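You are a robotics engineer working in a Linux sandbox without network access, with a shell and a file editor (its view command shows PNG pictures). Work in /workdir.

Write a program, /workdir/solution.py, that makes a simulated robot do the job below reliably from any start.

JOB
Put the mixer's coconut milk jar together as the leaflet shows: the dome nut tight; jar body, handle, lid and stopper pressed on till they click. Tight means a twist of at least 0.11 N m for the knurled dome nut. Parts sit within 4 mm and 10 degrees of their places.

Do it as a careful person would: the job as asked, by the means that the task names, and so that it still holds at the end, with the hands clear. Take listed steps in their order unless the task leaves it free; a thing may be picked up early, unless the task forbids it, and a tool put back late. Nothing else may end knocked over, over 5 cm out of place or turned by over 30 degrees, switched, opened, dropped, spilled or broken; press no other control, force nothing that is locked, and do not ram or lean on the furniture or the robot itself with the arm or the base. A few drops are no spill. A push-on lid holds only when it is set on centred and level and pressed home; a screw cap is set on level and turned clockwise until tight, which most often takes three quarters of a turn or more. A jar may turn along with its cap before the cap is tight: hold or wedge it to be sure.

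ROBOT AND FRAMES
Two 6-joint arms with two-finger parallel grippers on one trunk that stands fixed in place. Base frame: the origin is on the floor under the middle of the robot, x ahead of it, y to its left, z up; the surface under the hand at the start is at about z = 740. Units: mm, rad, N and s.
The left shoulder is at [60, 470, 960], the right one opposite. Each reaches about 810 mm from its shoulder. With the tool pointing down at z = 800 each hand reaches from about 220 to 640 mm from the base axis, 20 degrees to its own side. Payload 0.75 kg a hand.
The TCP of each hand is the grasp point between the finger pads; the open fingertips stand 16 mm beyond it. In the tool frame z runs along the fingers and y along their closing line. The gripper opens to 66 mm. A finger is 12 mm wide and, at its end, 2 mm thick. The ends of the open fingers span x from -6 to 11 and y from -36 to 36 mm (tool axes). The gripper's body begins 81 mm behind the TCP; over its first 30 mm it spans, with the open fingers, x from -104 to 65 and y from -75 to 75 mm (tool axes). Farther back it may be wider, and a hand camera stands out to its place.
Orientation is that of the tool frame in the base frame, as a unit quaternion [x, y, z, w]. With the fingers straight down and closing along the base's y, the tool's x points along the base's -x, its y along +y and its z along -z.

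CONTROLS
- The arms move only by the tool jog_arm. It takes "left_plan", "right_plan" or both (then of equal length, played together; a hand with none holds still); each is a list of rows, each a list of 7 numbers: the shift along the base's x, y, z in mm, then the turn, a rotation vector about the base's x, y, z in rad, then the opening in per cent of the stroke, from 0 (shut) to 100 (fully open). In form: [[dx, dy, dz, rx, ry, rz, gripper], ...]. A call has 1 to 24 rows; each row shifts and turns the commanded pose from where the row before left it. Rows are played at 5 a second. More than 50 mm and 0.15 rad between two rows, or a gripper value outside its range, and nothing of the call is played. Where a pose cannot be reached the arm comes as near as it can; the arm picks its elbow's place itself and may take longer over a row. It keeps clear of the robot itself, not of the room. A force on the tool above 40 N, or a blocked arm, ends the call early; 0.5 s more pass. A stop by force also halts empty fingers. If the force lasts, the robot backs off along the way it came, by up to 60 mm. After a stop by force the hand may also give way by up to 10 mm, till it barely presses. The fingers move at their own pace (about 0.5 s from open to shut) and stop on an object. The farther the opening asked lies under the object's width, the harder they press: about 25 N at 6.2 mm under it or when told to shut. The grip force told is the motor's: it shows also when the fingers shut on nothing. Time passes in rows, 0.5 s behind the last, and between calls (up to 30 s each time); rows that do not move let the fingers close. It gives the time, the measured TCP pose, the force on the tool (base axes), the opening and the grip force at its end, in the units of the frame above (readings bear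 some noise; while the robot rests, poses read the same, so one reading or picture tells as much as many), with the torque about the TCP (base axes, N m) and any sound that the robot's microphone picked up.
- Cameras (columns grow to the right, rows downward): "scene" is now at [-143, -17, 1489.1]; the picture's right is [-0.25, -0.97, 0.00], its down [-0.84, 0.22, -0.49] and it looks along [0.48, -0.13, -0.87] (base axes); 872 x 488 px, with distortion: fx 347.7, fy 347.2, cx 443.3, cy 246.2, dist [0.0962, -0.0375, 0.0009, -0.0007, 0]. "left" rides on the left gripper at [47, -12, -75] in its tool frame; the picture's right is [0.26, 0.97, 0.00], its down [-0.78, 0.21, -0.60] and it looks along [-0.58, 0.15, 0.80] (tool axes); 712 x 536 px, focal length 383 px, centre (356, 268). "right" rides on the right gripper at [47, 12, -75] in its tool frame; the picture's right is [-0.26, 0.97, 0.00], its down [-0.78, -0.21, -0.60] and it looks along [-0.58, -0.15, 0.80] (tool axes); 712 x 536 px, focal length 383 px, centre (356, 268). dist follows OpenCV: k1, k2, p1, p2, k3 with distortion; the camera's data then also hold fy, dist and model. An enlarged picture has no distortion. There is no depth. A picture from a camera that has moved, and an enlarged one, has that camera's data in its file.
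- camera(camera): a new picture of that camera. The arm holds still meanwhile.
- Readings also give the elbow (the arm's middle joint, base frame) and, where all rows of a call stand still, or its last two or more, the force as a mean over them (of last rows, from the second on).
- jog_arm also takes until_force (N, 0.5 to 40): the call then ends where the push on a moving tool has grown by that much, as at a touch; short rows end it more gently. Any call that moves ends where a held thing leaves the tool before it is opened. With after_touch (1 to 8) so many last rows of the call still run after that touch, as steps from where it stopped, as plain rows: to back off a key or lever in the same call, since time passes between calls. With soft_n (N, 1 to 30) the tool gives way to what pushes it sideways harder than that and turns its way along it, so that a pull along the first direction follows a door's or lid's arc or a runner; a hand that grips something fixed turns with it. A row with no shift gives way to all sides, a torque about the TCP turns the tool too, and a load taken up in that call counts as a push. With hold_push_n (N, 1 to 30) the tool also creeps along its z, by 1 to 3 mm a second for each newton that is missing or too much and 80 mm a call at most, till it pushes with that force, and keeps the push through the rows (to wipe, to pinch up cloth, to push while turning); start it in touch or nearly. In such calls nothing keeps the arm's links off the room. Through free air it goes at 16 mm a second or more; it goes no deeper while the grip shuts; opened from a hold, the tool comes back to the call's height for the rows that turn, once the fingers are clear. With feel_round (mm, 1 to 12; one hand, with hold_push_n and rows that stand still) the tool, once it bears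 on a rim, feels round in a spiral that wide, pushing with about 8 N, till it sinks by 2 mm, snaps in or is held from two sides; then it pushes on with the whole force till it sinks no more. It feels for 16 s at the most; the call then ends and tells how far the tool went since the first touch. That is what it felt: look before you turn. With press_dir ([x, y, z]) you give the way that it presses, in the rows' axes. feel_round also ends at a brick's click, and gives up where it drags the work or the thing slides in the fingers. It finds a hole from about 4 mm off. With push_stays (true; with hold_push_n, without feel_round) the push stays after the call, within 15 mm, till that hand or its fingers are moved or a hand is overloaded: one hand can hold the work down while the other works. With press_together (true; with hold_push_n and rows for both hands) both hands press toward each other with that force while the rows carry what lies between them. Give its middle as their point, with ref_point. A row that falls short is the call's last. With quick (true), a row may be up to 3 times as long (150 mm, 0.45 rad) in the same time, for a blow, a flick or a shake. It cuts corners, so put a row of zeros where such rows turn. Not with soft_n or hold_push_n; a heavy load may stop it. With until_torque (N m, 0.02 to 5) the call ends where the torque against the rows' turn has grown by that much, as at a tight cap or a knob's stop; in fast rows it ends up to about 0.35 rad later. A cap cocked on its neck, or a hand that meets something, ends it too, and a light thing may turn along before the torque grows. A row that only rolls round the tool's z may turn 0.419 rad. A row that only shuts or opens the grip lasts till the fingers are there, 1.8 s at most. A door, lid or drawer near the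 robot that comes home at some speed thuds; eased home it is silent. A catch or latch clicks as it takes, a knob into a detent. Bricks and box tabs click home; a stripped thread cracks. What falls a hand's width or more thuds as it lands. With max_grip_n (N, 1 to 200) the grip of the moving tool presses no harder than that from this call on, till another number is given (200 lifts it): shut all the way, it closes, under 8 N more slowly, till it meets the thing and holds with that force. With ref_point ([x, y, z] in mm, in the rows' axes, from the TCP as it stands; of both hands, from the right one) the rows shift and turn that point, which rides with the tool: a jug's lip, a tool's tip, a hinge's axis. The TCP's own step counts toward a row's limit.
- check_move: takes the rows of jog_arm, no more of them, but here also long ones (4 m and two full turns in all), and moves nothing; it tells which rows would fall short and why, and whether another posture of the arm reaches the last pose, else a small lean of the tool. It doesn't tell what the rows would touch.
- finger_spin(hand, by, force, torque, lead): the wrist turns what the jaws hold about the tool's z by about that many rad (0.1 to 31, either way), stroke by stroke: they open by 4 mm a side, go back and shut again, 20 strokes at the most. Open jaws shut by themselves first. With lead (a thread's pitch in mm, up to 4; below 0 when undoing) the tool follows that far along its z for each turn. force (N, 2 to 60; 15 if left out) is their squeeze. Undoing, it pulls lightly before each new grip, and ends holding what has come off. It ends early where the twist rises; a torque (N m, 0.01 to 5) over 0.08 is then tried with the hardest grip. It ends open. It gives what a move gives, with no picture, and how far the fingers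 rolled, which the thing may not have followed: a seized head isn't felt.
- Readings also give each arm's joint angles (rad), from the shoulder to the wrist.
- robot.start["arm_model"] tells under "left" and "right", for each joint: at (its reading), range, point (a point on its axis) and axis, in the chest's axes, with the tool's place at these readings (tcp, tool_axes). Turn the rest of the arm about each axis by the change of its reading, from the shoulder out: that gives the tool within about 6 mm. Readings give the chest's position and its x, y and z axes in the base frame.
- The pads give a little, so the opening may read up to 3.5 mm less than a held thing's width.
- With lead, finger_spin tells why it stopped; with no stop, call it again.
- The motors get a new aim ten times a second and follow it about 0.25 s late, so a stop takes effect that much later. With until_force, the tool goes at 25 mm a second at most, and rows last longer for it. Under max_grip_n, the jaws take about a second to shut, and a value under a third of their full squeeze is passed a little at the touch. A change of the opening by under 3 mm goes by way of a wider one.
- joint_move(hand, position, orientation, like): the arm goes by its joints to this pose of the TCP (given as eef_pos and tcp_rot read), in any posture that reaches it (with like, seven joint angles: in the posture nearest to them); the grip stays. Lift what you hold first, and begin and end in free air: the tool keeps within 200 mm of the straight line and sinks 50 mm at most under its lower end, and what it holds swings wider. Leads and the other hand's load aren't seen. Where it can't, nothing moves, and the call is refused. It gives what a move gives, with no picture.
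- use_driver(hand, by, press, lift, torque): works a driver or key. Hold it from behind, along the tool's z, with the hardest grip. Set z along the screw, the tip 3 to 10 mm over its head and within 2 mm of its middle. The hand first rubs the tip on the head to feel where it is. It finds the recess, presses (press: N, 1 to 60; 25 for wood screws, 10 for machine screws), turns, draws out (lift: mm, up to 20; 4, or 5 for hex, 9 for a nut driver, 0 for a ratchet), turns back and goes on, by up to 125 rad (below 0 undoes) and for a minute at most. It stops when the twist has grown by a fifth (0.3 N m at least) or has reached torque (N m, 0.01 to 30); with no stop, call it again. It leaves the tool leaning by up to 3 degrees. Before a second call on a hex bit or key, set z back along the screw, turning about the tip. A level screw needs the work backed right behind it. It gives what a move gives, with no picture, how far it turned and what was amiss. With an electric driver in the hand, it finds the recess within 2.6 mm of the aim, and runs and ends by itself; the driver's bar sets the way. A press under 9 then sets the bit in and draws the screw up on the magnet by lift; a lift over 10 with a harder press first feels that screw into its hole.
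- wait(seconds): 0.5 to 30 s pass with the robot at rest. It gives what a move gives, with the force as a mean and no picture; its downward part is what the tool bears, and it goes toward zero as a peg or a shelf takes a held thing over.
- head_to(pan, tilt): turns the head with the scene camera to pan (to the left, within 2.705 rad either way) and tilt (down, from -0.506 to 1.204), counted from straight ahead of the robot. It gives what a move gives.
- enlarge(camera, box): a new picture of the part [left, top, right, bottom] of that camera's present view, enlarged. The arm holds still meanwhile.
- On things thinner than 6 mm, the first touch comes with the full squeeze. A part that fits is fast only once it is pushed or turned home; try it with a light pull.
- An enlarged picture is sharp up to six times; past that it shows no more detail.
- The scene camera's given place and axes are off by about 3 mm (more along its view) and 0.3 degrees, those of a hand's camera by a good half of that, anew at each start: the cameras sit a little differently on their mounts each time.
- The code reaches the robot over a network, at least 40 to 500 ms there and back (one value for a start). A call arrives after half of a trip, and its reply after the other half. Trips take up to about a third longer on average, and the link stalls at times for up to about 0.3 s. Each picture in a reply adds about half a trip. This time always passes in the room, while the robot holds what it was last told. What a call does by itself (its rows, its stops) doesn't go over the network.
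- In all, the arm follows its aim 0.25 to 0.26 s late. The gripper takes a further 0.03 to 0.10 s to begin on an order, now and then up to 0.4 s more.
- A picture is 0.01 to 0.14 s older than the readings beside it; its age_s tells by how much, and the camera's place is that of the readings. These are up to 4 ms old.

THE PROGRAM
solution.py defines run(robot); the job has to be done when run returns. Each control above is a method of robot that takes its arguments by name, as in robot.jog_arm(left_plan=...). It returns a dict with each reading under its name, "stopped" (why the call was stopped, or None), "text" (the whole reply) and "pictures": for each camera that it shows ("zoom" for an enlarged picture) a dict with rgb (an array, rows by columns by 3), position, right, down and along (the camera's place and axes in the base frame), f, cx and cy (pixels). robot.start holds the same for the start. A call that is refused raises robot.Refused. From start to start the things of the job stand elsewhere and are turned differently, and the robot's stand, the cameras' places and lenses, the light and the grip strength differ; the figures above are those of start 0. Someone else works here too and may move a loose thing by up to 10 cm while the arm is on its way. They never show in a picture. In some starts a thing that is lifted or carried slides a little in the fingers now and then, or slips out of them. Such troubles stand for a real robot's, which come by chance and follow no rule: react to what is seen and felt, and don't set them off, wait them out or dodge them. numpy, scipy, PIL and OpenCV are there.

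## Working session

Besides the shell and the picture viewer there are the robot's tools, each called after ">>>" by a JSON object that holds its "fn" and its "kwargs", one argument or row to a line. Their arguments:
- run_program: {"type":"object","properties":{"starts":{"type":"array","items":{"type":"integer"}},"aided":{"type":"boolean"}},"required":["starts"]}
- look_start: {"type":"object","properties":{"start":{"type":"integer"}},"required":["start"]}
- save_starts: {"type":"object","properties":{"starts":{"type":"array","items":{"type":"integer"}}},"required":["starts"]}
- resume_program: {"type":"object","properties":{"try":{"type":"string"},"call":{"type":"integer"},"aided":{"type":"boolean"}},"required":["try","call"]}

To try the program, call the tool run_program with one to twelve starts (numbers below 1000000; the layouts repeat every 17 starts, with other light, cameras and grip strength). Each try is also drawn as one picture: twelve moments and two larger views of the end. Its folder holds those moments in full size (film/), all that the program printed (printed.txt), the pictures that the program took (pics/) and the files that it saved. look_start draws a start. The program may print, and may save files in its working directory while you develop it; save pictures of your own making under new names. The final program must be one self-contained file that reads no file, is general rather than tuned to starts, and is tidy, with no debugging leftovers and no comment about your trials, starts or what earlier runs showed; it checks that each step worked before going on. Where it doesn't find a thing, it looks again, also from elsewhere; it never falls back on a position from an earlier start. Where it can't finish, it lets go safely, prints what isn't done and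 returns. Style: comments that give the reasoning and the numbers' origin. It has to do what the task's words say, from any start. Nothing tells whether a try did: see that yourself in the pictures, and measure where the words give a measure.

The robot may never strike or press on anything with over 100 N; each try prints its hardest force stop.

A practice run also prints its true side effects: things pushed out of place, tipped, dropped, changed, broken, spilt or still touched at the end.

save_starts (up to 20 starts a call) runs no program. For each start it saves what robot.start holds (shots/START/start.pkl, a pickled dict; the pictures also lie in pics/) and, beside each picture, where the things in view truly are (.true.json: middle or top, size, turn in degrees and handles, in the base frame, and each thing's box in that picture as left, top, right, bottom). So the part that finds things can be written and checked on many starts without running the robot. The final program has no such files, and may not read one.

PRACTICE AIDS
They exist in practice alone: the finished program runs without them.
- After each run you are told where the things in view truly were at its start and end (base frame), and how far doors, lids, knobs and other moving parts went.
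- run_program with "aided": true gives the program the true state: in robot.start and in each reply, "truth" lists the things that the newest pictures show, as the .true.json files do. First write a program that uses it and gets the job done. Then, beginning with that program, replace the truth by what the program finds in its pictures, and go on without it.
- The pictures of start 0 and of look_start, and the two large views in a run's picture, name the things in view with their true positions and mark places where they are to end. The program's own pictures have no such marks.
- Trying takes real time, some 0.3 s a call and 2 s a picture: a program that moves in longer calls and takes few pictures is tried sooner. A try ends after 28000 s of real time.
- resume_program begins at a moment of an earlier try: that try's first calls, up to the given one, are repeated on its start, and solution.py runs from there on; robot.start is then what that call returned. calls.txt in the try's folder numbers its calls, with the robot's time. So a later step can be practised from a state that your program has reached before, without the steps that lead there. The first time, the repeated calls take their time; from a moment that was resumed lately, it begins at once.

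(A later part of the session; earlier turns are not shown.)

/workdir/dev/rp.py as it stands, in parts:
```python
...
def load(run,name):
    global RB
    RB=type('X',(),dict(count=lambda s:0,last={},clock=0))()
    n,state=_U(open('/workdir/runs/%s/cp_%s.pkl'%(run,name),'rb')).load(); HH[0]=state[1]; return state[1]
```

```bash
cd /workdir; cat dev/s55_link.py dev/s50_arm.py; sed -n 705,730p runs/055_start89/calls.txt | cut -c1-220; ls runs/055_start89 | head -20
```

```text
class Link:
    """The robot: passes calls on, keeps both arms' readings fresh and fetches pictures."""

    def __init__(self, robot):
        self.robot = robot
        self.arms = [Arm(self, name) for name in SIDE]
        for arm in self.arms:
            arm.take_readings(robot.start)
            arm.calibrate(robot.start["pictures"][arm.name])
        self.lenses = {arm.name: self._lens(robot.start["pictures"][arm.name]) for arm in self.arms}
        self.head = Thing("scene camera", [])
        # +1 for each catch that was heard to take, -1 for each that came loose.
        self.catches = []
        for arm in self.arms:
            arm.anchor()

    @staticmethod
    def _lens(data):
        return {"f": data["f"], "centre": np.array([data["cx"], data["cy"]]), "dist": data.get("dist", (0, 0)),
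                "size": np.array(data["rgb"].shape[1::-1])}

    def call(self, control, **arguments):
        try:
            reply = getattr(self.robot, control)(**arguments)
        except self.robot.Refused as refusal:
            raise Setback("the robot refused a call: %s" % refusal)
        heard = str(reply.get("heard"))
        self.catches += [1] * (heard.count("snap") + heard.count("click")) + [-1] * heard.count("pop")
        if "left_eef_pos" in reply:
            for arm in self.arms:
                arm.take_readings(reply)
        return reply

    def turn_head(self, pan, tilt):
        self.call("head_to", pan=pan, tilt=tilt)
        data = self.call("camera", camera="scene")["pictures"]["scene"]
        self.lenses["scene"], self.head.pose = self._lens(data), camera_pose(data)

    def _pixels(self, name, camera, points):
        lens, X = self.lenses[name], apply(inv(camera.pose), points)
        flat = X[:, :2] / np.maximum(X[:, 2:], 10)
        r2 = np.minimum(np.sum(flat ** 2, axis=1, keepdims=True), 1.5)
        pixels = lens["f"] * flat * (1 + lens["dist"][0] * r2 + lens["dist"][1] * r2 ** 2) + lens["centre"]
        return np.clip(pixels, 0, lens["size"])

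    def _enlarged(self, name, middle, zoom):
        size = self.lenses[name]["size"]
        half = size / (2 * np.clip(zoom, 1, 6))
        middle = np.clip(middle, half, size - half)
        corners = [int(round(v)) for v in np.r_[middle - half, middle + half]]
        return self.call("enlarge", camera=name, box=corners)["pictures"]["zoom"]

    def picture(self, arm):
        return Picture(self.call("camera", camera=arm.name)["pictures"][arm.name], arm.camera)

    def close_up(self, arm, points):
        """An enlarged picture that just shows the points: from an arm's camera, or else from the head."""
        name, camera = ("scene", self.head) if arm is None else (arm.name, arm.camera)
        pixels = self._pixels(name, camera, points)
        low, high = pixels.min(axis=0), pixels.max(axis=0)
        return Picture(self._enlarged(name, (low + high) / 2, (self.lenses[name]["size"] / (high - low + 1)).min()), camera)

    def mosaic(self, points, grid):
        """One large picture of the points from the head, pieced together from a grid of enlarged ones."""
        pixels = self._pixels("scene", self.head, points)
        low, cell = pixels.min(axis=0), np.ptp(pixels, axis=0) / grid
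        zoom = (self.lenses["scene"]["size"] / (1.08 * cell)).min()
        tiles = [self._enlarged("scene", low + cell * (np.array(index) + 0.5), zoom) for index in np.ndindex(*grid)]
        return Picture(stitched(tiles), self.head)


def stitched(tiles):
    """Enlarged pictures share one viewpoint and have no distortion, so they differ by scale and shift only."""
    f = min(tile["f"] for tile in tiles)
    corners = [(np.array([(0, 0), tile["rgb"].shape[1::-1]]) - [tile["cx"], tile["cy"]]) * f / tile["f"] for tile in tiles]
    centre = -np.min(corners, axis=(0, 1))
    width, height = (np.max(corners, axis=(0, 1)) + centre).astype(int)
    rgb = np.zeros((height, width, 3), np.uint8)
    for tile, (corner, _) in zip(tiles, corners):
        scale = f / tile["f"]
        warp = np.c_[np.eye(2) * scale, corner + centre + 0.5 * (scale - 1)]
        layer = cv2.warpAffine(tile["rgb"], warp, (width, height), flags=cv2.INTER_CUBIC, borderMode=cv2.BORDER_REPLICATE)
        covered = cv2.warpAffine(np.ones(tile["rgb"].shape[:2], np.uint8), warp, (width, height), flags=cv2.INTER_NEAREST)
        rgb[covered > 0] = layer[covered > 0]
    return {"rgb": rgb, "f": f, "cx": centre[0], "cy": centre[1]}


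# ---------------------------------------------------------------------------
# An arm: where its hand truly is, and how to get it somewhere despite friction.
# ---------------------------------------------------------------------------
STROKE = 66.0
# The middle of the fingertips, in the tool frame.
PAD = np.array([3.0, 0.0, 16.7])
# In free air the joints' friction reads as up to 4 N upward and 6 N downward; beyond these the hand bears on, or lifts, something.
BEARING, LIFTING = 6.0, -8.0
# Each joint is a spring (N mm/rad) between its command and its link. Gravity
# pulls it past the command, by so many rad for each mm of the hand's lever, and
# it only starts once the command leads by its lost motion, which grows with
# that lever, too. All were fitted to moves between random postures.
STIFFNESS = np.array([43, 265, 227, 10.4, 37, 10.4]) * 1e3
SAG = np.array([0, 40, 28, 90, 70, 0]) * 1e-6
LOST_MOTION, LOST_MOTION_PER_MM = np.array([4, 2, 9, 2.5, 2, 5.5]) * 1e-3, np.array([0, 25, 0, 0, 0, 0]) * 1e-6
# The hand camera's nominal place and axes in the tool frame, from the robot's description.
MOUNTS = {name: pose((47.2, 12.5 * s, -75), Rotation.from_matrix(
    [[-0.2563 * s, -0.7758, -0.5765], [0.9666, -0.206 * s, -0.1526 * s], [0, -0.5964, 0.8027]]).as_matrix())
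    for name, s in SIDE.items()}


class Arm:
    # The reading's error has a lasting part, as if each joint were misread, and
    # a passing part that belongs to one posture. Pictures tell about both.
    LASTING = np.diag(np.array([0.015, 0.015, 0.015, 0.045, 0.045, 0.045]) ** 2)
    PASSING = spread(2.0, 0.6)

    def __init__(self, link, name):
        self.link, self.name, self.side = link, name, SIDE[name]
        self.camera, self.mount = Thing(name + " camera", []), MOUNTS[name]
        self.fingers = [Thing("finger", FINGERS[side], rides_with=self.camera) for side in (1, -1)]
        self.housing = Thing("hand", [box(FINGER, *spans) for spans in HAND_BOXES], inv(self.mount), self.camera)
        self.forearm = Thing("forearm", [box(FINGER, (-22, 22), (-22, 22), (-FOREARM, 20))])
        self.error = np.zeros(12)
        self.error_spread = block_diag(self.LASTING, self.PASSING)
        self.command, self.bias = None, np.zeros(6)
        # hold is the Move under way while the hand holds a part.
        self.opening, self.hold, self.q = STROKE, None, None

    def take_readings(self, reply):
        q = np.array(reply[self.name + "_joint angles"])[[0, 1, 3, 4, 5, 6]]
        # The position is told more finely than the joint angles are.
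        q[:3] += np.linalg.lstsq(jacobian(self.side, q)[:3, :3],
                                 reply[self.name + "_eef_pos"] - forward(self.side, q)[:3, 3], rcond=0.02)[0]
        if self.q is not None:
            kept = np.exp(-np.abs(q - self.q).sum() / 3)
            fade = np.diag(np.r_[np.ones(6), np.full(6, kept)])
            self.error = fade @ self.error
            self.error_spread = fade @ self.error_spread @ fade + block_diag(np.zeros((6, 6)), (1 - kept ** 2) * self.PASSING)
        self.q, self.width = q, reply[self.name + "_grip_width"]
        self.force, self.torque = np.array(reply[self.name + "_contact_force"]), np.array(reply[self.name + "_wrist_torque"])
        self.update()

    def update(self):
        T, axes, points = chain(self.side, self.q + self.error[:6])
        self.tool, along = moved(T, self.error[6:]), self.side * axes[3]
        self.camera.pose = self.tool @ self.mount
        self.forearm.pose = pose(points[3], np.c_[np.cross(axes[2], along), axes[2], along])
        for side, finger_ in zip((1, -1), self.fingers):
            finger_.pose = inv(self.mount) @ pose(EY * side * self.width / 2)

    def solids(self):
        return self.fingers + [self.housing, self.forearm]

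    def calibrate(self, data):
        """The camera sits a little off its nominal place: the open finger blades in a picture tell by how much."""
        camera = Thing("mount", [], self.mount)
        blades = [Thing("blade", FINGERS[side][:1], pose(EY * side * self.width / 2)) for side in (1, -1)]
        fit([Picture(data, camera)], blades, blades, {camera: (self.mount, spread(1.5, 0.12))}, (20, 12, 7, 4, 3))
        self.mount = camera.pose
        self.update()

    def camera_prior(self):
        H = self._sensitivity()
        return self.camera.pose, H @ self.error_spread @ H.T + spread(0.2, 0.1)

    def _sensitivity(self):
        return lever(self.tool[:3, :3] @ self.mount[:3, 3]) @ np.c_[jacobian(self.side, self.q), np.eye(6)]

    def learn(self, prior, covariance):
        """Take over the camera pose that a fit from this prior has left, as a Kalman filter would."""
        gain = self.error_spread @ self._sensitivity().T @ np.linalg.inv(prior[1])
        seen = self.camera.pose
        self.error = self.error + gain @ step_between(prior[0], seen)
        self.error_spread = self.error_spread - gain @ (prior[1] - covariance) @ gain.T
        self.error[6:] = step_between(forward(self.side, self.q + self.error[:6]), seen @ inv(self.mount))
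        self.update()

    def joints_for(self, tool):
        q = inverse(self.side, within_reach(self.side, moved(tool, -self.error[6:]))) - self.error[:6]
        if not np.all((q > JOINT_LOW) & (q < JOINT_HIGH)):
            raise Setback("the %s arm cannot reach that far" % self.name)
        return q

    def command_for(self, q, way=0.0, push=(0, 0, 0)):
        """The pose to command so that the joints stand at q, on the verge of turning this way, and push so."""
        T, axes, points = chain(self.side, q)
        levers = np.sum(np.cross(T[:3, 3] - 110 * T[:3, 2] - points, -EZ) * axes, axis=1)
        strain = np.sum(np.cross(apply(T, PAD) - points, push) * axes, axis=1) / STIFFNESS
        lead = np.clip(way + strain / 0.002, -1, 1) * (LOST_MOTION + LOST_MOTION_PER_MM * np.abs(levers))
        return forward(self.side, q - SAG * levers + self.bias + lead + strain)

    def anchor(self):
        """Rows only shift the commanded pose, which cannot be read. A joint move sets it to a known one."""
        self.bias = np.zeros(6)
        command = self.command_for(self.q)
        self.link.call("joint_move", hand=self.name, position=command[:3, 3].tolist(), like=np.insert(self.q, 2, 0).tolist(),
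                       orientation=Rotation.from_matrix(command[:3, :3]).as_quat().tolist())
        self.command = command

    def play(self, commands):
        """Lead the commanded pose through these, a row for each or more where the robot's limits ask for it."""
        rows, before = [], self.command
        for command in commands:
            step = step_between(before, command)
            rolling = norm(command[:3, 2] - before[:3, 2]) + norm(step[:3]) < 1e-6
            count = int(max(norm(step[:3]) / 49, norm(step[3:]) / (0.41 if rolling else 0.148))) + 1
            rows += [step / count] * count
            before = command
        for first in range(0, len(rows), 24):
            plan = [row.tolist() + [100 * self.opening / STROKE] for row in rows[first:first + 24]]
            reply = self.link.call("jog_arm", **{self.name + "_plan": plan})
            if reply["stopped"] or "out of reach" in reply["text"]:
                self.anchor()
                raise Setback("the %s arm was stopped: %s" % (self.name, reply["stopped"] or "out of reach"))
        self.command = before

    def follow(self, path, free=True, push=(0, 0, 0)):
        """Go through these joint angles. Joints that have nowhere to go are held amid their lost motion.

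        Half of what a move through free air misses by is made up in the next.
        """
        q, way, commands = self.q, np.zeros(6), []
        for goal in path:
            q, way = goal, np.clip(way + (goal - q) / 0.002, -1, 1)
            commands.append(self.command_for(goal, way, push))
        self.play(commands)
        if free and self.force[2] < BEARING:
            self.bias += 0.5 * np.clip(q - self.q, -0.015, 0.015) * (np.abs(way) > 0.7)

    def line(self, goal, pace=40.0, free=True):
        """Go straight to a pose, by at most pace mm a row."""
        step = step_between(self.tool, goal)
        count = int(max(norm(step[:3]) / pace, norm(step[3:]) / 0.12)) + 1
        self.follow([self.joints_for(moved(self.tool, step * (k + 1) / count)) for k in range(count)], free)

    def nudge(self, point, shift, roll):
        """Move a point that rides with the tool sideways by a millimetre or two, and roll the tool.

        The wrist joints alone do it: they have hardly any lost motion.
        """
        J = jacobian(self.side, self.q + self.error[:6], point)
        step = np.linalg.solve(np.vstack([J[:2, 3:], self.tool[:3, 2] @ J[3:, 3:]]), np.r_[shift[:2], roll])
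        self.follow([self.q + np.r_[0, 0, 0, step]])

    def press(self, way, start, force):
        """Bear on what the hand touches, from one force to another by 2 N a row."""
        forces = np.linspace(start, force, int(abs(force - start) / 2) + 2)[1:]
        self.play([self.command_for(self.q, push=way * f) for f in forces])

    def roll(self, *stations, force=0.0):
        """Turn the last joint alone through these angles, while bearing down; tells the twist against it at the end."""
        stations = (self.q[5], *stations)
        angles = [angle for a, b in zip(stations, stations[1:]) for angle in np.linspace(a, b, int(abs(b - a) / 0.4) + 2)]
        # Over rows that stand still the reading is a mean.
        self.follow([np.r_[self.q[:5], angle] for angle in angles + angles[-1:] * 3], free=False, push=-EZ * force)
        return -self.torque @ self.tool[:3, 2]

    def grip(self, opening):
        self.opening = opening
        self.play([self.command_for(self.q)])

    def swing(self, start, end):
        """Joint angles from start to end, one set for each row. All joints turn evenly, so none meets a limit."""
        along = [forward(self.side, start + (end - start) * share) for share in np.linspace(0, 1, 9)]
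        steps = np.array([step_between(a, b) for a, b in zip(along, along[1:])])
        count = int(8 * max(np.linalg.norm(steps[:, :3], axis=1).max() / 42, np.linalg.norm(steps[:, 3:], axis=1).max() / 0.135)) + 1
        if np.abs(end - start).max() < 1e-6:
            return []
        # The first and last rows are half as long, to start and stop gently.
        return [start + (end - start) * min((k + 0.5) / count, 1) for k in range(count + 1)]


705 1057.0 s jog_arm
706 1057.9 s jog_arm
707 1058.9 s jog_arm
708 1059.1 s camera
709 1059.5 s enlarge
710 1060.0 s enlarge
711 1066.0 s jog_arm
712 1066.3 s camera
713 1066.7 s enlarge
714 1067.1 s enlarge
715 1073.0 s jog_arm
716 1074.4 s jog_arm
717 1075.8 s jog_arm
718 1077.1 s jog_arm
719 1078.5 s jog_arm
720 1079.8 s jog_arm
721 1083.0 s jog_arm
722 1083.9 s jog_arm
723 1085.3 s jog_arm
724 1086.5 s jog_arm
725 1087.7 s jog_arm
726 1087.9 s camera
727 1088.3 s enlarge
728 1088.8 s enlarge
729 1096.7 s jog_arm
730 1097.0 s enlarge
calls.txt
cp_body.pkl
cp_bush.pkl
cp_four.pkl
cp_gask.pkl
cp_in_body.pkl
cp_in_bush.pkl
cp_in_four.pkl
cp_in_gask.pkl
cp_in_nut.pkl
cp_in_slee.pkl
cp_in_spac.pkl
cp_in_two-.pkl
cp_nut.pkl
cp_slee.pkl
cp_spac.pkl
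cp_two-.pkl
film
film.png
log.pkl
```

```bash
cd /workdir; cat dev/harness.py | head -80; cat /tmp/calls.py; cat dev/rp.py
```

```text
# ======================= development harness =======================
import pickle, time, os, traceback, sys, json, glob
np.set_printoptions(precision=2,suppress=True,linewidth=200)
exec(open('/workdir/dev/dbg.py').read())
class Log:
    def __init__(s,robot,base=0):
        s.r=robot; s.start=robot.start; s.Refused=robot.Refused; s.log=[('start',{},s.strip(robot.start))]; s.base=base; s.last=robot.start; s.clock=0
    def strip(s,d):
        d=dict(d); d['pictures']={c:{k:v for k,v in p.items() if k!='rgb'} for c,p in d.get('pictures',{}).items()}; return d
    def __getattr__(s,n):
        def f(**k):
            r=getattr(s.r,n)(**k); s.log.append((n,k,s.strip(r))); s.last=r; s.clock=r.get('clock',s.clock)
            return r
        return f
    def count(s): return s.base+len(s.log)-1
    def save(s): pickle.dump(s.log,open('log.pkl','wb'))
def ori(yaw=0,lean=0,side=0):
    return rot(EZ*yaw*DEG)@rot(-EY*lean*DEG)@rot(EX*side*DEG)@np.diag([-1.,1,-1])
class _P(pickle.Pickler):
    def persistent_id(s,o):
        if isinstance(o,Log): return 'robot'
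        if isinstance(o,Picture): return 'none'
        if isinstance(o,type) and globals().get(o.__name__) is o: return 'class:'+o.__name__
        if isinstance(o,Step): return 'step:%d'%STEPS.index(o)
        if isinstance(o,(Lathe,Hull)): return _solid_ids.get(id(o))
class _U(pickle.Unpickler):
    def persistent_load(s,i):
        if i=='robot': return RB
        if i=='none': return None
        if i.startswith('step:'): return STEPS[int(i[5:])]
        if i.startswith('class:'): return globals()[i[6:]]
        _,n,k=i.split(':'); return (SHAPES[n] if n in SHAPES else FINGERS[int(n)])[int(k)]
_solid_ids={id(o):'solid:%s:%d'%(n,k) for D in (SHAPES,FINGERS) for n,l in D.items() for k,o in enumerate(l)}
def checkpoint(name,state):
    _P(open("cp_%s.pkl"%name,"wb")).dump((RB.count(),state)); lg('[cp %s call %d]'%(name,RB.count()))
def restore(run_,name):
    n,state=_U(open('/workdir/runs/%s/cp_%s.pkl'%(run_,name),'rb')).load(); RB.base=n
    for a in state[0].arms:
        if not hasattr(a,'forearm'): a.forearm=Arm(state[0],a.name).forearm
        a.take_readings(RB.start)
    if not hasattr(state[0],'catches'): state[0].catches=[1]*getattr(state[0],'snaps',0)
    return state
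job_run=run
def run(robot):
    global RB
    RB=Log(robot)
    try: main(RB)
    except Exception as e: lg(traceback.format_exc()); print('EXC',repr(e)[:200])
    finally: RB.save()
import pickle,numpy as np,sys
np.set_printoptions(precision=1,suppress=True,linewidth=200)
L=pickle.load(open('/workdir/runs/%s/log.pkl'%sys.argv[1],'rb')); key=sys.argv[2]
for rg in sys.argv[3:]:
  a,b=map(int,rg.split('-'))
  for i in range(a,b+1):
    n,k,r=L[i]
    if n in('jog_arm','joint_move'):
        h='right' if 'right_plan' in k or k.get('hand')=='right' else 'left'; P=np.array(k.get(h+'_plan',[[0]*7]))
        t=r.get('truth'); t=t['things'] if isinstance(t,dict) else t
        print(i,h[0],len(P),P[:,:3].sum(0),'g%.0f'%P[-1,6],r[h+'_eef_pos'],'F',r[h+'_contact_force'],'w',r[h+'_grip_width'],r.get('heard') or '',(r['stopped'] or '')[:20],[(np.round(x['centre'],1).tolist(),x['tilt']) for x in t or [] if key in x['name']])
  print()
# offline replay: exec this, then H=resume('042_start19','nut'); H.fit_part(...) etc. Output goes to /tmp/rp
import glob,os,sys,shutil
RP=os.environ.get('RP','/tmp/rp'); shutil.rmtree(RP,ignore_errors=True); os.makedirs(RP); os.chdir(RP)
exec(''.join(open(f).read() for f in sorted(glob.glob('/workdir/dev/s[0-9][0-9]_*.py'))+['/workdir/dev/harness.py','/workdir/dev/x2.py']))
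class Ended(Exception): pass
class Replay:
    class Refused(Exception): pass
    def __init__(s,run):
        d='/workdir/runs/%s/'%run; s.L=pickle.load(open(d+'log.pkl','rb')); P=[p for p in sorted(glob.glob(d+'pics/*.png'),key=lambda p:int(os.path.basename(p).split('_')[0])) if '/000_' not in p]
        I=[i for i,(n,k,r) in enumerate(s.L) if i and r['pictures']]; s.pic=dict(zip(I[::-1],P[::-1])); s.i=0; s.d=d
        s.start=s.L[0][2]
        for c,p in s.start['pictures'].items():
            if os.path.exists(d+'pics/000_%s.png'%c): p['rgb']=cv2.imread(d+'pics/000_%s.png'%c)[:,:,::-1].copy()
    def __getattr__(s,n):
        def f(**k):
            # moves may differ in number; pictures must come in order
            j=s.i+1
            if n in('camera','enlarge'):
                while j<len(s.L) and s.L[j][0] not in('camera','enlarge'):
                    j+=1
                    for a in HH[0].arms: a.take_readings(s.L[j-1][2])
                if j>=len(s.L) or s.L[j][0]!=n or s.L[j][1]['camera']!=k['camera']: raise Ended('%d: %s %s'%(j,n,k))
            elif j>=len(s.L): raise Ended('end')
            elif s.L[j][0]!=n: return dict(s.L[s.i][2],heard=None)
            s.i=j; r=dict(s.L[j][2])
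            if j in s.pic: r['pictures']={c:dict(p,rgb=cv2.imread(s.pic[j])[:,:,::-1].copy()) for c,p in r['pictures'].items()}
            return r
        return f
def resume(run,name,base=0):
    global RB
    R=Replay(run); RB=Log(R); RB.count=lambda: R.i+base
    n,state=_U(open(R.d+'cp_%s.pkl'%name,'rb')).load(); R.i=n-base; RB.last=R.L[R.i][2]; H=HH[0]=state[1]
    for p in H.scene.parts.values():
        fresh=Part(p.name)
        for k,v in vars(fresh).items():
            if k not in('pose','rides_with','spread'): setattr(p,k,v)
    for a in H.arms:
        if not hasattr(a,'forearm'): a.forearm=Arm(H.link,a.name).forearm; a.update()
    for o,f in ((H.scene,Scene()),):
        for k,v in vars(f).items(): vars(o).setdefault(k,v)
    vars(H).setdefault('sought',set())
    if not np.isfinite(H.scene.ends[0]): H.scene.ends=(-672,440)
    return H
def checkpoint(*a): pass
def show(): LOGF.flush(); print(''.join(l[:230].rstrip()+'\n' for l in open(RP+'/log.txt')))
def load(run,name):
    global RB
    RB=type('X',(),dict(count=lambda s:0,last={},clock=0))()
    n,state=_U(open('/workdir/runs/%s/cp_%s.pkl'%(run,name),'rb')).load(); HH[0]=state[1]; return state[1]
```

```bash
cd /workdir; python3 /tmp/calls.py 055_start89 body 700-730; python3 - <<'E'
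import pickle
L=pickle.load(open('/workdir/runs/055_start89/log.pkl','rb'))
for i,(n,k,r) in enumerate(L):
    h=r.get('heard')
    if h or any(w in r.get('text','') for w in ('snap','click','heard','sound')): print(i,n,h,r['text'][-200:].replace('\n',' | ') if not h else '')
print(L[711][2].keys()); print(L[712][2].keys()); print(L[712][2]['text'][:600]); print(L[711][2]['text'][:1500])
E
```

```text
700 l 1 [ 0.1 -0.3  0.2] g0 [329.9, -97.9, 901.4] F [0.3, -1.5, -1.5] w 4.5   [([371.0, -129.0, 840.0], 0)]
704 l 1 [ 0.2  1.3 -0.8] g0 [329.2, -96.0, 900.2] F [-0.9, 1.1, -2.3] w 4.5   [([370.0, -127.0, 838.0], 0)]
705 l 1 [ 0.5 -1.   0.7] g0 [330.9, -97.5, 901.2] F [1.3, -1.0, -1.5] w 4.5   [([372.0, -128.0, 840.0], 0)]
706 l 1 [-0.8  0.9 -0.6] g0 [330.6, -98.0, 901.5] F [2.7, -4.6, -0.9] w 4.5   [([371.0, -129.0, 840.0], 0)]
707 l 1 [-0.2  0.6 -0.4] g0 [329.6, -96.2, 900.4] F [2.8, -1.9, -2.2] w 4.5   [([370.0, -127.0, 838.0], 0)]
711 l 3 [ -3.2   0.7 -21.6] g0 [330.1, -97.0, 893.0] F [-0.2, -0.5, 4.1] w 4.5   [([371.0, -127.0, 832.0], 0)]
715 l 3 [ 11.2  10.1 -10.2] g0 [330.1, -96.6, 892.0] F [-5.7, 4.7, 7.4] w 4.5   [([371.0, -127.0, 831.0], 0)]
716 l 3 [  6.8   8.5 -11.1] g0 [330.0, -96.3, 891.6] F [-3.9, -1.9, 13.1] w 4.6   [([371.0, -127.0, 831.0], 0)]
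717 l 3 [ 6.4  8.4 -9.9] g0 [329.9, -94.5, 890.4] F [-6.1, -2.8, 14.3] w 4.6   [([371.0, -126.0, 831.0], 0)]
718 l 3 [ 5.8  9.7 -9.7] g0 [329.9, -91.4, 888.8] F [-4.0, -9.3, 18.6] w 4.5   [([371.0, -125.0, 831.0], 0)]
719 l 3 [ 4.9 10.4 -9. ] g0 [336.1, -84.9, 886.4] F [-4.9, -7.6, 23.1] w 5.0   [([377.0, -120.0, 831.0], 1)]
720 l 3 [ 8.8 13.1 -8.8] g0 [338.2, -76.4, 881.2] F [-4.7, -9.1, 26.2] w 5.4   [([379.0, -114.0, 833.0], 3)]
721 l 12 [-29.6 -36.2  45.6] g0 [340.4, -70.2, 877.4] F [-4.6, 9.5, 4.2] w 4.2   [([383.0, -108.0, 835.0], 6)]
722 l 1 [-0.2  0.5 10.8] g0 [338.7, -69.5, 877.5] F [-4.4, 6.5, -2.4] w 3.8   [([382.0, -108.0, 836.0], 7)]
723 l 1 [-1.7  0.7  0. ] g17 [341.0, -69.7, 879.1] F [1.2, 0.9, -2.0] w 10.7   [([382.0, -107.0, 831.0], 0)]
724 l 2 [-5.9 11.7 34.8] g17 [336.8, -61.1, 911.2] F [6.1, -12.2, -1.5] w 10.8   [([382.0, -107.0, 831.0], 0)]
725 l 2 [ 3.4 -1.2 49.2] g17 [336.4, -60.6, 952.2] F [-0.9, 0.3, -4.8] w 10.8   [([382.0, -107.0, 831.0], 0)]
729 l 18 [ -2.6 525.9  82.7] g17 [339.3, 458.8, 1058.7] F [6.2, -1.2, 2.9] w 10.8   [([382.0, -107.0, 831.0], 0)]

dict_keys(['stopped', 'text', 'clock', 'left_eef_pos', 'left_tcp_rot', 'left_contact_force', 'left_wrist_torque', 'left_grip_width', 'left_gripper_force', 'left_joint angles', 'left_elbow', 'right_eef_pos', 'right_tcp_rot', 'right_contact_force', 'right_wrist_torque', 'right_grip_width', 'right_gripper_force', 'right_joint angles', 'right_elbow', "left joints allow a turn about the tool's z of", 'chest position', 'chest axes', 'head pan, tilt', 'truth', 'pictures'])
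dict_keys(['stopped', 'text', 'taken', 'truth', 'pictures'])
taken
clock: 1066.0
left_eef_pos: [330.1, -97.0, 893.0]
left_tcp_rot: [-0.596, 0.751, -0.219, -0.182]
left_contact_force: [-0.2, -0.5, 4.1]
left_wrist_torque: [0.07, 0.1, 0.06]
left_grip_width: 4.5
left_gripper_force: 33.2
left_joint angles: [1.033, 0.731, 0.0, 1.121, 0.407, 0.827, 2.168]
left_elbow: [186.1, 258.9, 1142.9]
right_eef_pos: [331.7, -520.9, 1060.4]
right_tcp_rot: [0.0, 1.0, 0.0, -0.001]
right_contact_force: [0.8, 0.8, 0.5]
right_wrist_torque: [0.0, -0.01, -0.02]
right_grip_width: 15.1
right_gripper_force: 0.0
right_joint angles: [-0.185, -0.272, 0.0, 1.859, -0.002, 1.557, -0.185]
right_elbow: [37.3, -463.8, 1263.1]
left joints allow a turn about the tool's z of: [5.236, -0.873]
chest position: [-0.1, -0.1, 960.0]
chest axes: [[1.0, 0.0, 0.0], [0.0, 1.0, 0.0], [0.0, 0.0, 1.0]]
head pan, tilt: [-0.129, 0.848]
```

```bash
cd /workdir; python3 - <<'E'
import pickle,glob,numpy as np
L=pickle.load(open('/workdir/runs/055_start89/log.pkl','rb'))
for i in range(707,718):
    n,k,r=L[i]; t=r.get('truth'); t=t['things'] if isinstance(t,dict) else t
    print(i,n,r.get('clock'),[x for x in t or [] if 'body' in x['name']])
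for d in sorted(glob.glob('runs/05[2-5]_*')):
    try: L=pickle.load(open(d+'/log.pkl','rb'))
    except Exception: continue
    out=[]
    for i,(n,k,r) in enumerate(L):
        h=r.get('heard')
        if h and ('snap' in str(h) or 'pop' in str(h) or 'click' in str(h)):
            hand='right' if 'right_plan' in k else 'left'
            out.append('%d:%s F%.0f'%(i,str(h)[:28],r[hand+'_contact_force'][2]))
    print(d[5:],out)
E
```

```text
707 jog_arm 1058.9 [{'name': 'jar body', 'centre': [370.0, -127.0, 838.0], 'size': [137.0, 116.0, 105.0], 'yaw': -136.0, 'tilt': 0, 'foot_top_z': [786.0, 891.0]}]
708 camera None [{'name': 'jar body', 'centre': [370.0, -127.0, 838.0], 'size': [137.0, 116.0, 105.0], 'yaw': -136.0, 'tilt': 0, 'foot_top_z': [786.0, 891.0]}]
709 enlarge None [{'name': 'jar body', 'centre': [370.0, -127.0, 838.0], 'size': [137.0, 116.0, 105.0], 'yaw': -136.0, 'tilt': 0, 'foot_top_z': [786.0, 891.0]}]
710 enlarge None [{'name': 'jar body', 'centre': [370.0, -127.0, 838.0], 'size': [137.0, 116.0, 105.0], 'yaw': -136.0, 'tilt': 0, 'foot_top_z': [786.0, 891.0]}]
711 jog_arm 1066.0 [{'name': 'jar body', 'centre': [371.0, -127.0, 832.0], 'size': [137.0, 116.0, 105.0], 'yaw': -136.0, 'tilt': 0, 'foot_top_z': [779.0, 885.0]}]
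712 camera None [{'name': 'jar body', 'centre': [371.0, -127.0, 832.0], 'size': [137.0, 116.0, 105.0], 'yaw': -136.0, 'tilt': 0, 'foot_top_z': [778.0, 885.0]}]
713 enlarge None [{'name': 'jar body', 'centre': [371.0, -127.0, 832.0], 'size': [137.0, 116.0, 105.0], 'yaw': -136.0, 'tilt': 0, 'foot_top_z': [778.0, 885.0]}]
714 enlarge None [{'name': 'jar body', 'centre': [371.0, -127.0, 831.0], 'size': [137.0, 116.0, 105.0], 'yaw': -136.0, 'tilt': 0, 'foot_top_z': [778.0, 883.0]}]
715 jog_arm 1073.0 [{'name': 'jar body', 'centre': [371.0, -127.0, 831.0], 'size': [137.0, 116.0, 105.0], 'yaw': -136.0, 'tilt': 0, 'foot_top_z': [778.0, 883.0]}]
716 jog_arm 1074.4 [{'name': 'jar body', 'centre': [371.0, -127.0, 831.0], 'size': [137.0, 116.0, 105.0], 'yaw': -136.0, 'tilt': 0, 'foot_top_z': [778.0, 883.0]}]
717 jog_arm 1075.8 [{'name': 'jar body', 'centre': [371.0, -126.0, 831.0], 'size': [137.0, 116.0, 105.0], 'yaw': -137.0, 'tilt': 0, 'foot_top_z': [778.0, 883.0]}]
052_start52 ['84:snap F3']
053_start68 []
053_start69 []
053_start70 []
053_start71 []
053_start72 []
053_start73 []
053_start74 []
053_start75 []
053_start76 []
053_start77 []
053_start79 []
053_start80 []
054_start68 ['539:snap F5', '614:snap F9', '717:snap F18', '775:snap F10']
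054_start69 ['611:snap F8', '674:snap F1', '748:snap F14', '896:snap F-1']
054_start70 []
054_start71 ['626:snap F-2', '724:snap F6', '797:snap F18', '844:snap F-3']
054_start72 []
054_start73 ['504:snap F6', '583:snap F6', '681:snap F15', '768:snap F12']
054_start74 ['614:snap F5', '768:snap F5', '866:snap F18', '1005:snap F5']
054_start75 ['720:snap F9', '814:snap F8', '870:snap F-1', '1008:snap F8']
054_start76 []
054_start77 ['752:snap F10', '846:snap F4', '934:snap F17']
054_start79 []
054_start80 ['523:snap F7', '680:snap F8', '735:snap F-2', '802:snap F7']
055_start81 ['534:snap F8', '628:snap F5', '695:snap F18', '799:snap F-2']
055_start82 ['512:snap F5', '659:snap F4', '732:snap F17']
055_start83 ['537:snap F4', '698:snap F10', '763:snap F18', '824:snap F7']
055_start84 []
055_start85 ['515:snap F6', '663:snap F8', '730:snap F14', '791:snap F9']
055_start86 ['577:snap F6', '687:snap F12', '753:snap F15', '841:snap F7']
055_start87 ['526:snap F3', '624:snap F8', '718:snap F19']
055_start88 ['708:snap F8', '797:snap F11', '856:snap F15', '921:snap F6']
055_start89 []
055_start90 ['509:snap F8', '577:snap F4', '638:snap F18', '700:snap F5']
055_start91 ['474:snap F5', '589:snap F8', '652:snap F21', '769:snap F10']
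055_start92 ['597:snap F3', '692:snap F9', '763:snap F17', '805:snap F4']
```

```bash
cd /workdir; cat runs/055_start89/printed.txt | tail -20; cat dev/x2.py; cat dev/einj.py dev/efull.py
```

```text
bush four spac two- nut gask the sleeve is not where it was
the sleeve is not where it was
the sleeve is not where it was
the sleeve is not where it was
slee the body is not in its seat
the foot is not where it was
the foot is out of sight
the foot is nowhere to be seen
the foot is out of sight
EXC RuntimeError('dev abort')
# ---- logging hooks
NSHOT=[0]; LOGF=open('log.txt','w')
def lg(*a): print(*a,file=LOGF,flush=True)
def tr(*names):
    t=RB.last.get('truth'); t=t['things'] if isinstance(t,dict) else t
    return ' TRUE '+' | '.join('%s %s y%s t%s'%(x['name'][-6:],[int(v) for v in x['centre']],x['yaw'],x['tilt']) for x in t if any(n in x['name'] for n in names) and 'board' not in x['name'] and 'leaflet' not in x['name']) if t else ''
def shot(pics,H,things=None):
    NSHOT[0]+=1; allt=H.scene.known()+H.hands(); show=H.scene.known()+[f for a in H.arms for f in a.fingers]
    ims=[draw(p,show,allt,spacing=7) for p in pics]; cv2.imwrite('look%03d.jpg'%NSHOT[0],np.hstack([cv2.resize(i,None,fx=480/len(i),fy=480/len(i))[:479] for i in ims]),[1,80])
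def hook(cls,name):
    def deco(f):
        orig=getattr(cls,name); setattr(cls,name,lambda *a,**k:f(orig,*a,**k))
    return deco
D=lambda s:'%.1fmm %.1fd'%(norm(s[:3]),norm(s[3:])/DEG)
def where(p): return 'NONE' if p.pose is None else '%s y%.0f t%.0f'%(p.centre().round(),yaw_of(p.world())/DEG,angle_between(p.world()[:3,2],EZ)/DEG)
CUR=[None]
@hook(Handler,'look')
def _(o,H,arm,close=None,seek=None,**k):
    before=arm.tool; rel={p:p.pose for p in H.scene.known()}
    sh=o(H,arm,close,seek,**k); shot(H.pictures,H); st=CUR[0]
    W=[p for p in sh if p in (close,seek) or (st and p.name in (st.name,st.on)) or (not st and p.name=='foot')]
    off=H.offset(st).round(1) if st and H.scene[st.name].pose is not None and norm(H.offset(st)[:2])<30 else None
    lg('  L%d #%d'%(NSHOT[0],RB.count()),arm.name[0],D(step_between(before,arm.tool)),'|',' | '.join('%s %.2f/%d %s'%(p.name[:6],*sh[p],D(step_between(rel[p],p.pose))) for p in W),'' if off is None else 'off %s rot %s'%(off,(step_between(H.seat(st),H.scene[st.name].world())[3:]/DEG).round(1)),tr(st.name,st.on) if off is not None else '')
    return sh
@hook(Handler,'survey')
def _(o,H):
    m=H.link.mosaic; P=[]
    def mm(*a): P.append(m(*a)); return P[-1]
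    H.link.mosaic=mm; o(H); del H.link.mosaic; NSHOT[0]+=1; cv2.imwrite('look%03d.jpg'%NSHOT[0],draw(P[0],H.scene.known(),H.scene.known()))
    lg('SURVEY L%d #%d'%(NSHOT[0],RB.count()),'; '.join('%s %s'%(n[:6],where(p)) for n,p in H.scene.parts.items() if p.rides_with is None))
@hook(Scene,'search')
def _(o,sc,part,colours,second=None,hands=()):
    b=where(part); t=time.time(); r=o(sc,part,colours,second,hands)
    if hands:
        shot([colours.picture]+[second]*(second is not None),HH[0])
        lg(' INSPECT L%d #%d %.0fs'%(NSHOT[0],RB.count(),time.time()-t),part.name,b,'->',where(part),tr(part.name))
    return r
@hook(Planner,'plan')
def _(o,P,*a,**k):
    t=time.time(); m,c=o(P,*a,**k); L=lambda T,i: round(angle_between((T@P.grips.poses[i])[:3,2],-EZ)/DEG)
    lg(' PLAN %s %.1fs cost %.1f'%(P.part.name,time.time()-t,c),' '.join('(%s %d %d>%d %s%s)'%(x.arm.name[0],x.index,L(x.start,x.index),L(x.goal,x.index),x.goal[:2,3].round(),' AIR' if x.in_air else '' if x.final else x.goal[2,:3].round(1)) for x in m)); return m,c
@hook(Handler,'take')
def _(o,H,m):
    o(H,m); lg(' TOOK w%.1f'%m.arm.width,'q',m.arm.q,'inhand',(step_between(inv(m.grip),inv(m.arm.tool)@m.part.world())*[1,1,1,57.3,57.3,57.3]).round(1),where(m.part),tr(m.part.name))
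@hook(Link,'call')
def _(o,L,control,**k):
    r=o(L,control,**k)
    for l in r['text'].split('\n'):
        if 'heard' in l: lg('  #%d'%RB.count(),l[:100],[a.force for a in L.arms if a.hold])
    if r['stopped']: lg('  #%d STOP'%RB.count(),r['stopped'])
    return r
@hook(Arm,'press')
def _(o,a,w,s,f): o(a,w,s,f); lg('  press',f,a.force,a.tool[:3,3].round(1),'w %.1f'%a.width,tr(CUR[0].name,CUR[0].on))
@hook(Arm,'roll')
def _(o,a,*to,**k): t=o(a,*to,**k); lg('  roll',k,'twist %.3f'%t,'z %.1f w %.1f'%(a.tool[2,3],a.width),a.force); return t
@hook(Job,'misfit')
def _(o,H,a,s): m=o(H,a,s); lg(' MISFIT %.1f'%m); return m
@hook(Job,'insert')
def _(o,H,arm,step): lg(' INSERT q',arm.q); checkpoint('in_'+step.name[:4],(H.link,H)); o(H,arm,step)
@hook(Job,'fit_part')
def _(o,H,step):
    CUR[0]=step; lg('=====',step.name,'#%d'%RB.count(),'t%.0f'%RB.clock)
    if step.name not in SEEN_CP: SEEN_CP.add(step.name); checkpoint(step.name[:4],(H.link,H))
    try: o(H,step)
    except Setback as e: lg('SETBACK #%d'%RB.count(),e,'@',[f.name for f in traceback.extract_tb(e.__traceback__) if f.name not in('_','<lambda>')]); raise
    lg(' DONE',tr(step.name,step.on)); print(step.name[:4],end=' ')
SEEN_CP=set(); HH=[None]
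def steps_from(H,name,only=None):
    HH[0]=H; k=[s.name[:4] for s in STEPS].index(name[:4])
    for step in STEPS[k:][:only]: H.attempt(H.fit_part,step)
    H.withdraw()
@hook(Job,'work')
def _(o,H):
    HH[0]=H
    try: o(H)
    finally:
        import resource; lg('END t%.0f calls %d cpu %.0f mem %d catches %s'%(RB.clock,RB.count(),time.process_time(),resource.getrusage(0).ru_maxrss/1024,H.link.catches))
@hook(Job,'site_foot')
def _(o,H):
    try: o(H)
    except Setback as e: lg('SETBACK #%d'%RB.count(),e,'@',[f.name for f in traceback.extract_tb(e.__traceback__) if f.name not in('_','<lambda>')]); raise
NSET=[0]; MAXSET=[5]
@hook(Handler,'recover')
def _(o,H):
    NSET[0]+=1
    if NSET[0]>MAXSET[0]: raise RuntimeError('dev abort')
    lg('RECOVER #%d'%RB.count()); o(H)
@hook(Scene,'find_turn')
def _(o,sc,part,*a):
    b=part.world(); r=o(sc,part,*a)
    if r: lg('  TURN',part.name,'%.0f'%(wrap(yaw_of(part.world())-yaw_of(b))/DEG))
    return r
@hook(Handler,'sight_hand')
def _(o,H,arm,*a):
    r=o(H,arm,*a)
    if r: lg('  SIGHT',D(step_between(r[0],arm.camera.pose)))
    return r
@hook(Handler,'reconsider')
def _(o,H,part,*a):
    b=part.pose; r=o(H,part,*a)
    if r and len(a[0])>1: lg('  RECONSIDER',part.name,D(step_between(b,part.pose)))
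    return r
import fcntl,ctypes
_libc=ctypes.CDLL('libc.so.6'); _libc.mallopt(-3,1<<20); _libc.mallopt(-1,4<<20)
@hook(Handler,'survey')
def _(o,H):
    for a in H.arms: H.park(a)
    with open('/tmp/survey%d.lock'%(os.getpid()%3),'w') as f:
        fcntl.flock(f,fcntl.LOCK_EX); o(H)
    _libc.malloc_trim(0)
@hook(Handler,'rake')
def _(o,H,part):
    lg(' RAKE #%d'%RB.count(),where(part),tr(part.name)); o(H,part); lg(' RAKED #%d'%RB.count(),where(part),tr(part.name))
START=int(os.getcwd().split('start')[-1]); MAXSET[0]=8; RNG=np.random.default_rng(START)
TODO=list({81:['stopper+'],82:['stopper+'],83:['handle+'],84:['nut+'],85:['spacer'],86:['bush'],87:['stopper+'],88:['bush+']}.get(START,[]))
@hook(Handler,'carry')
def _(o,H,m):
    arm=m.arm; name=m.part.name
    if name+'+' in TODO and m.final:
        TODO.remove(name+'+'); o(H,m); c=m.part.centre(); f=H.foot.pose[:3,3]
        out=unit((c-f)*[1,1,0]) if name=='handle' else heading(RNG.uniform(-0.9,0.9))
        r={'stopper':84,'handle':112,'nut':74,'bush':72}[name]
        arm.line(shifted(arm.tool,(f+out*r-c)*[1,1,0]),pace=20); lg(' INJECT drop near',where(m.part))
        arm.grip(m.width+14); arm.follow(arm.swing(arm.q,raised(arm.side,arm.q,30))); arm.grip(0); lg(' after',tr(name))
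        raise Setback('injected drop of '+name)
    if name not in TODO: return o(H,m)
    TODO.remove(name); arm.hold=m
    for other in H.arms:
        if other is not arm: H.park(other)
    path=plan_route(H.scene,arm,arm.joints_for(H.tool_for(arm,shifted(m.goal,EZ*m.drop))))
    k=int(min(max(len(path)-5,1),RNG.integers(4,11))); arm.follow(path[:k]); lg(' INJECT drop',where(m.part),'rows',k,len(path))
    arm.opening=m.width+14; arm.follow(path[k:k+3]); arm.follow(arm.swing(arm.q,raised(arm.side,arm.q,30))); arm.grip(0); lg(' after',tr(name))
    raise Setback('injected drop of '+name)
def main(rb): job_run(rb)
def main(rb): job_run(rb)
```

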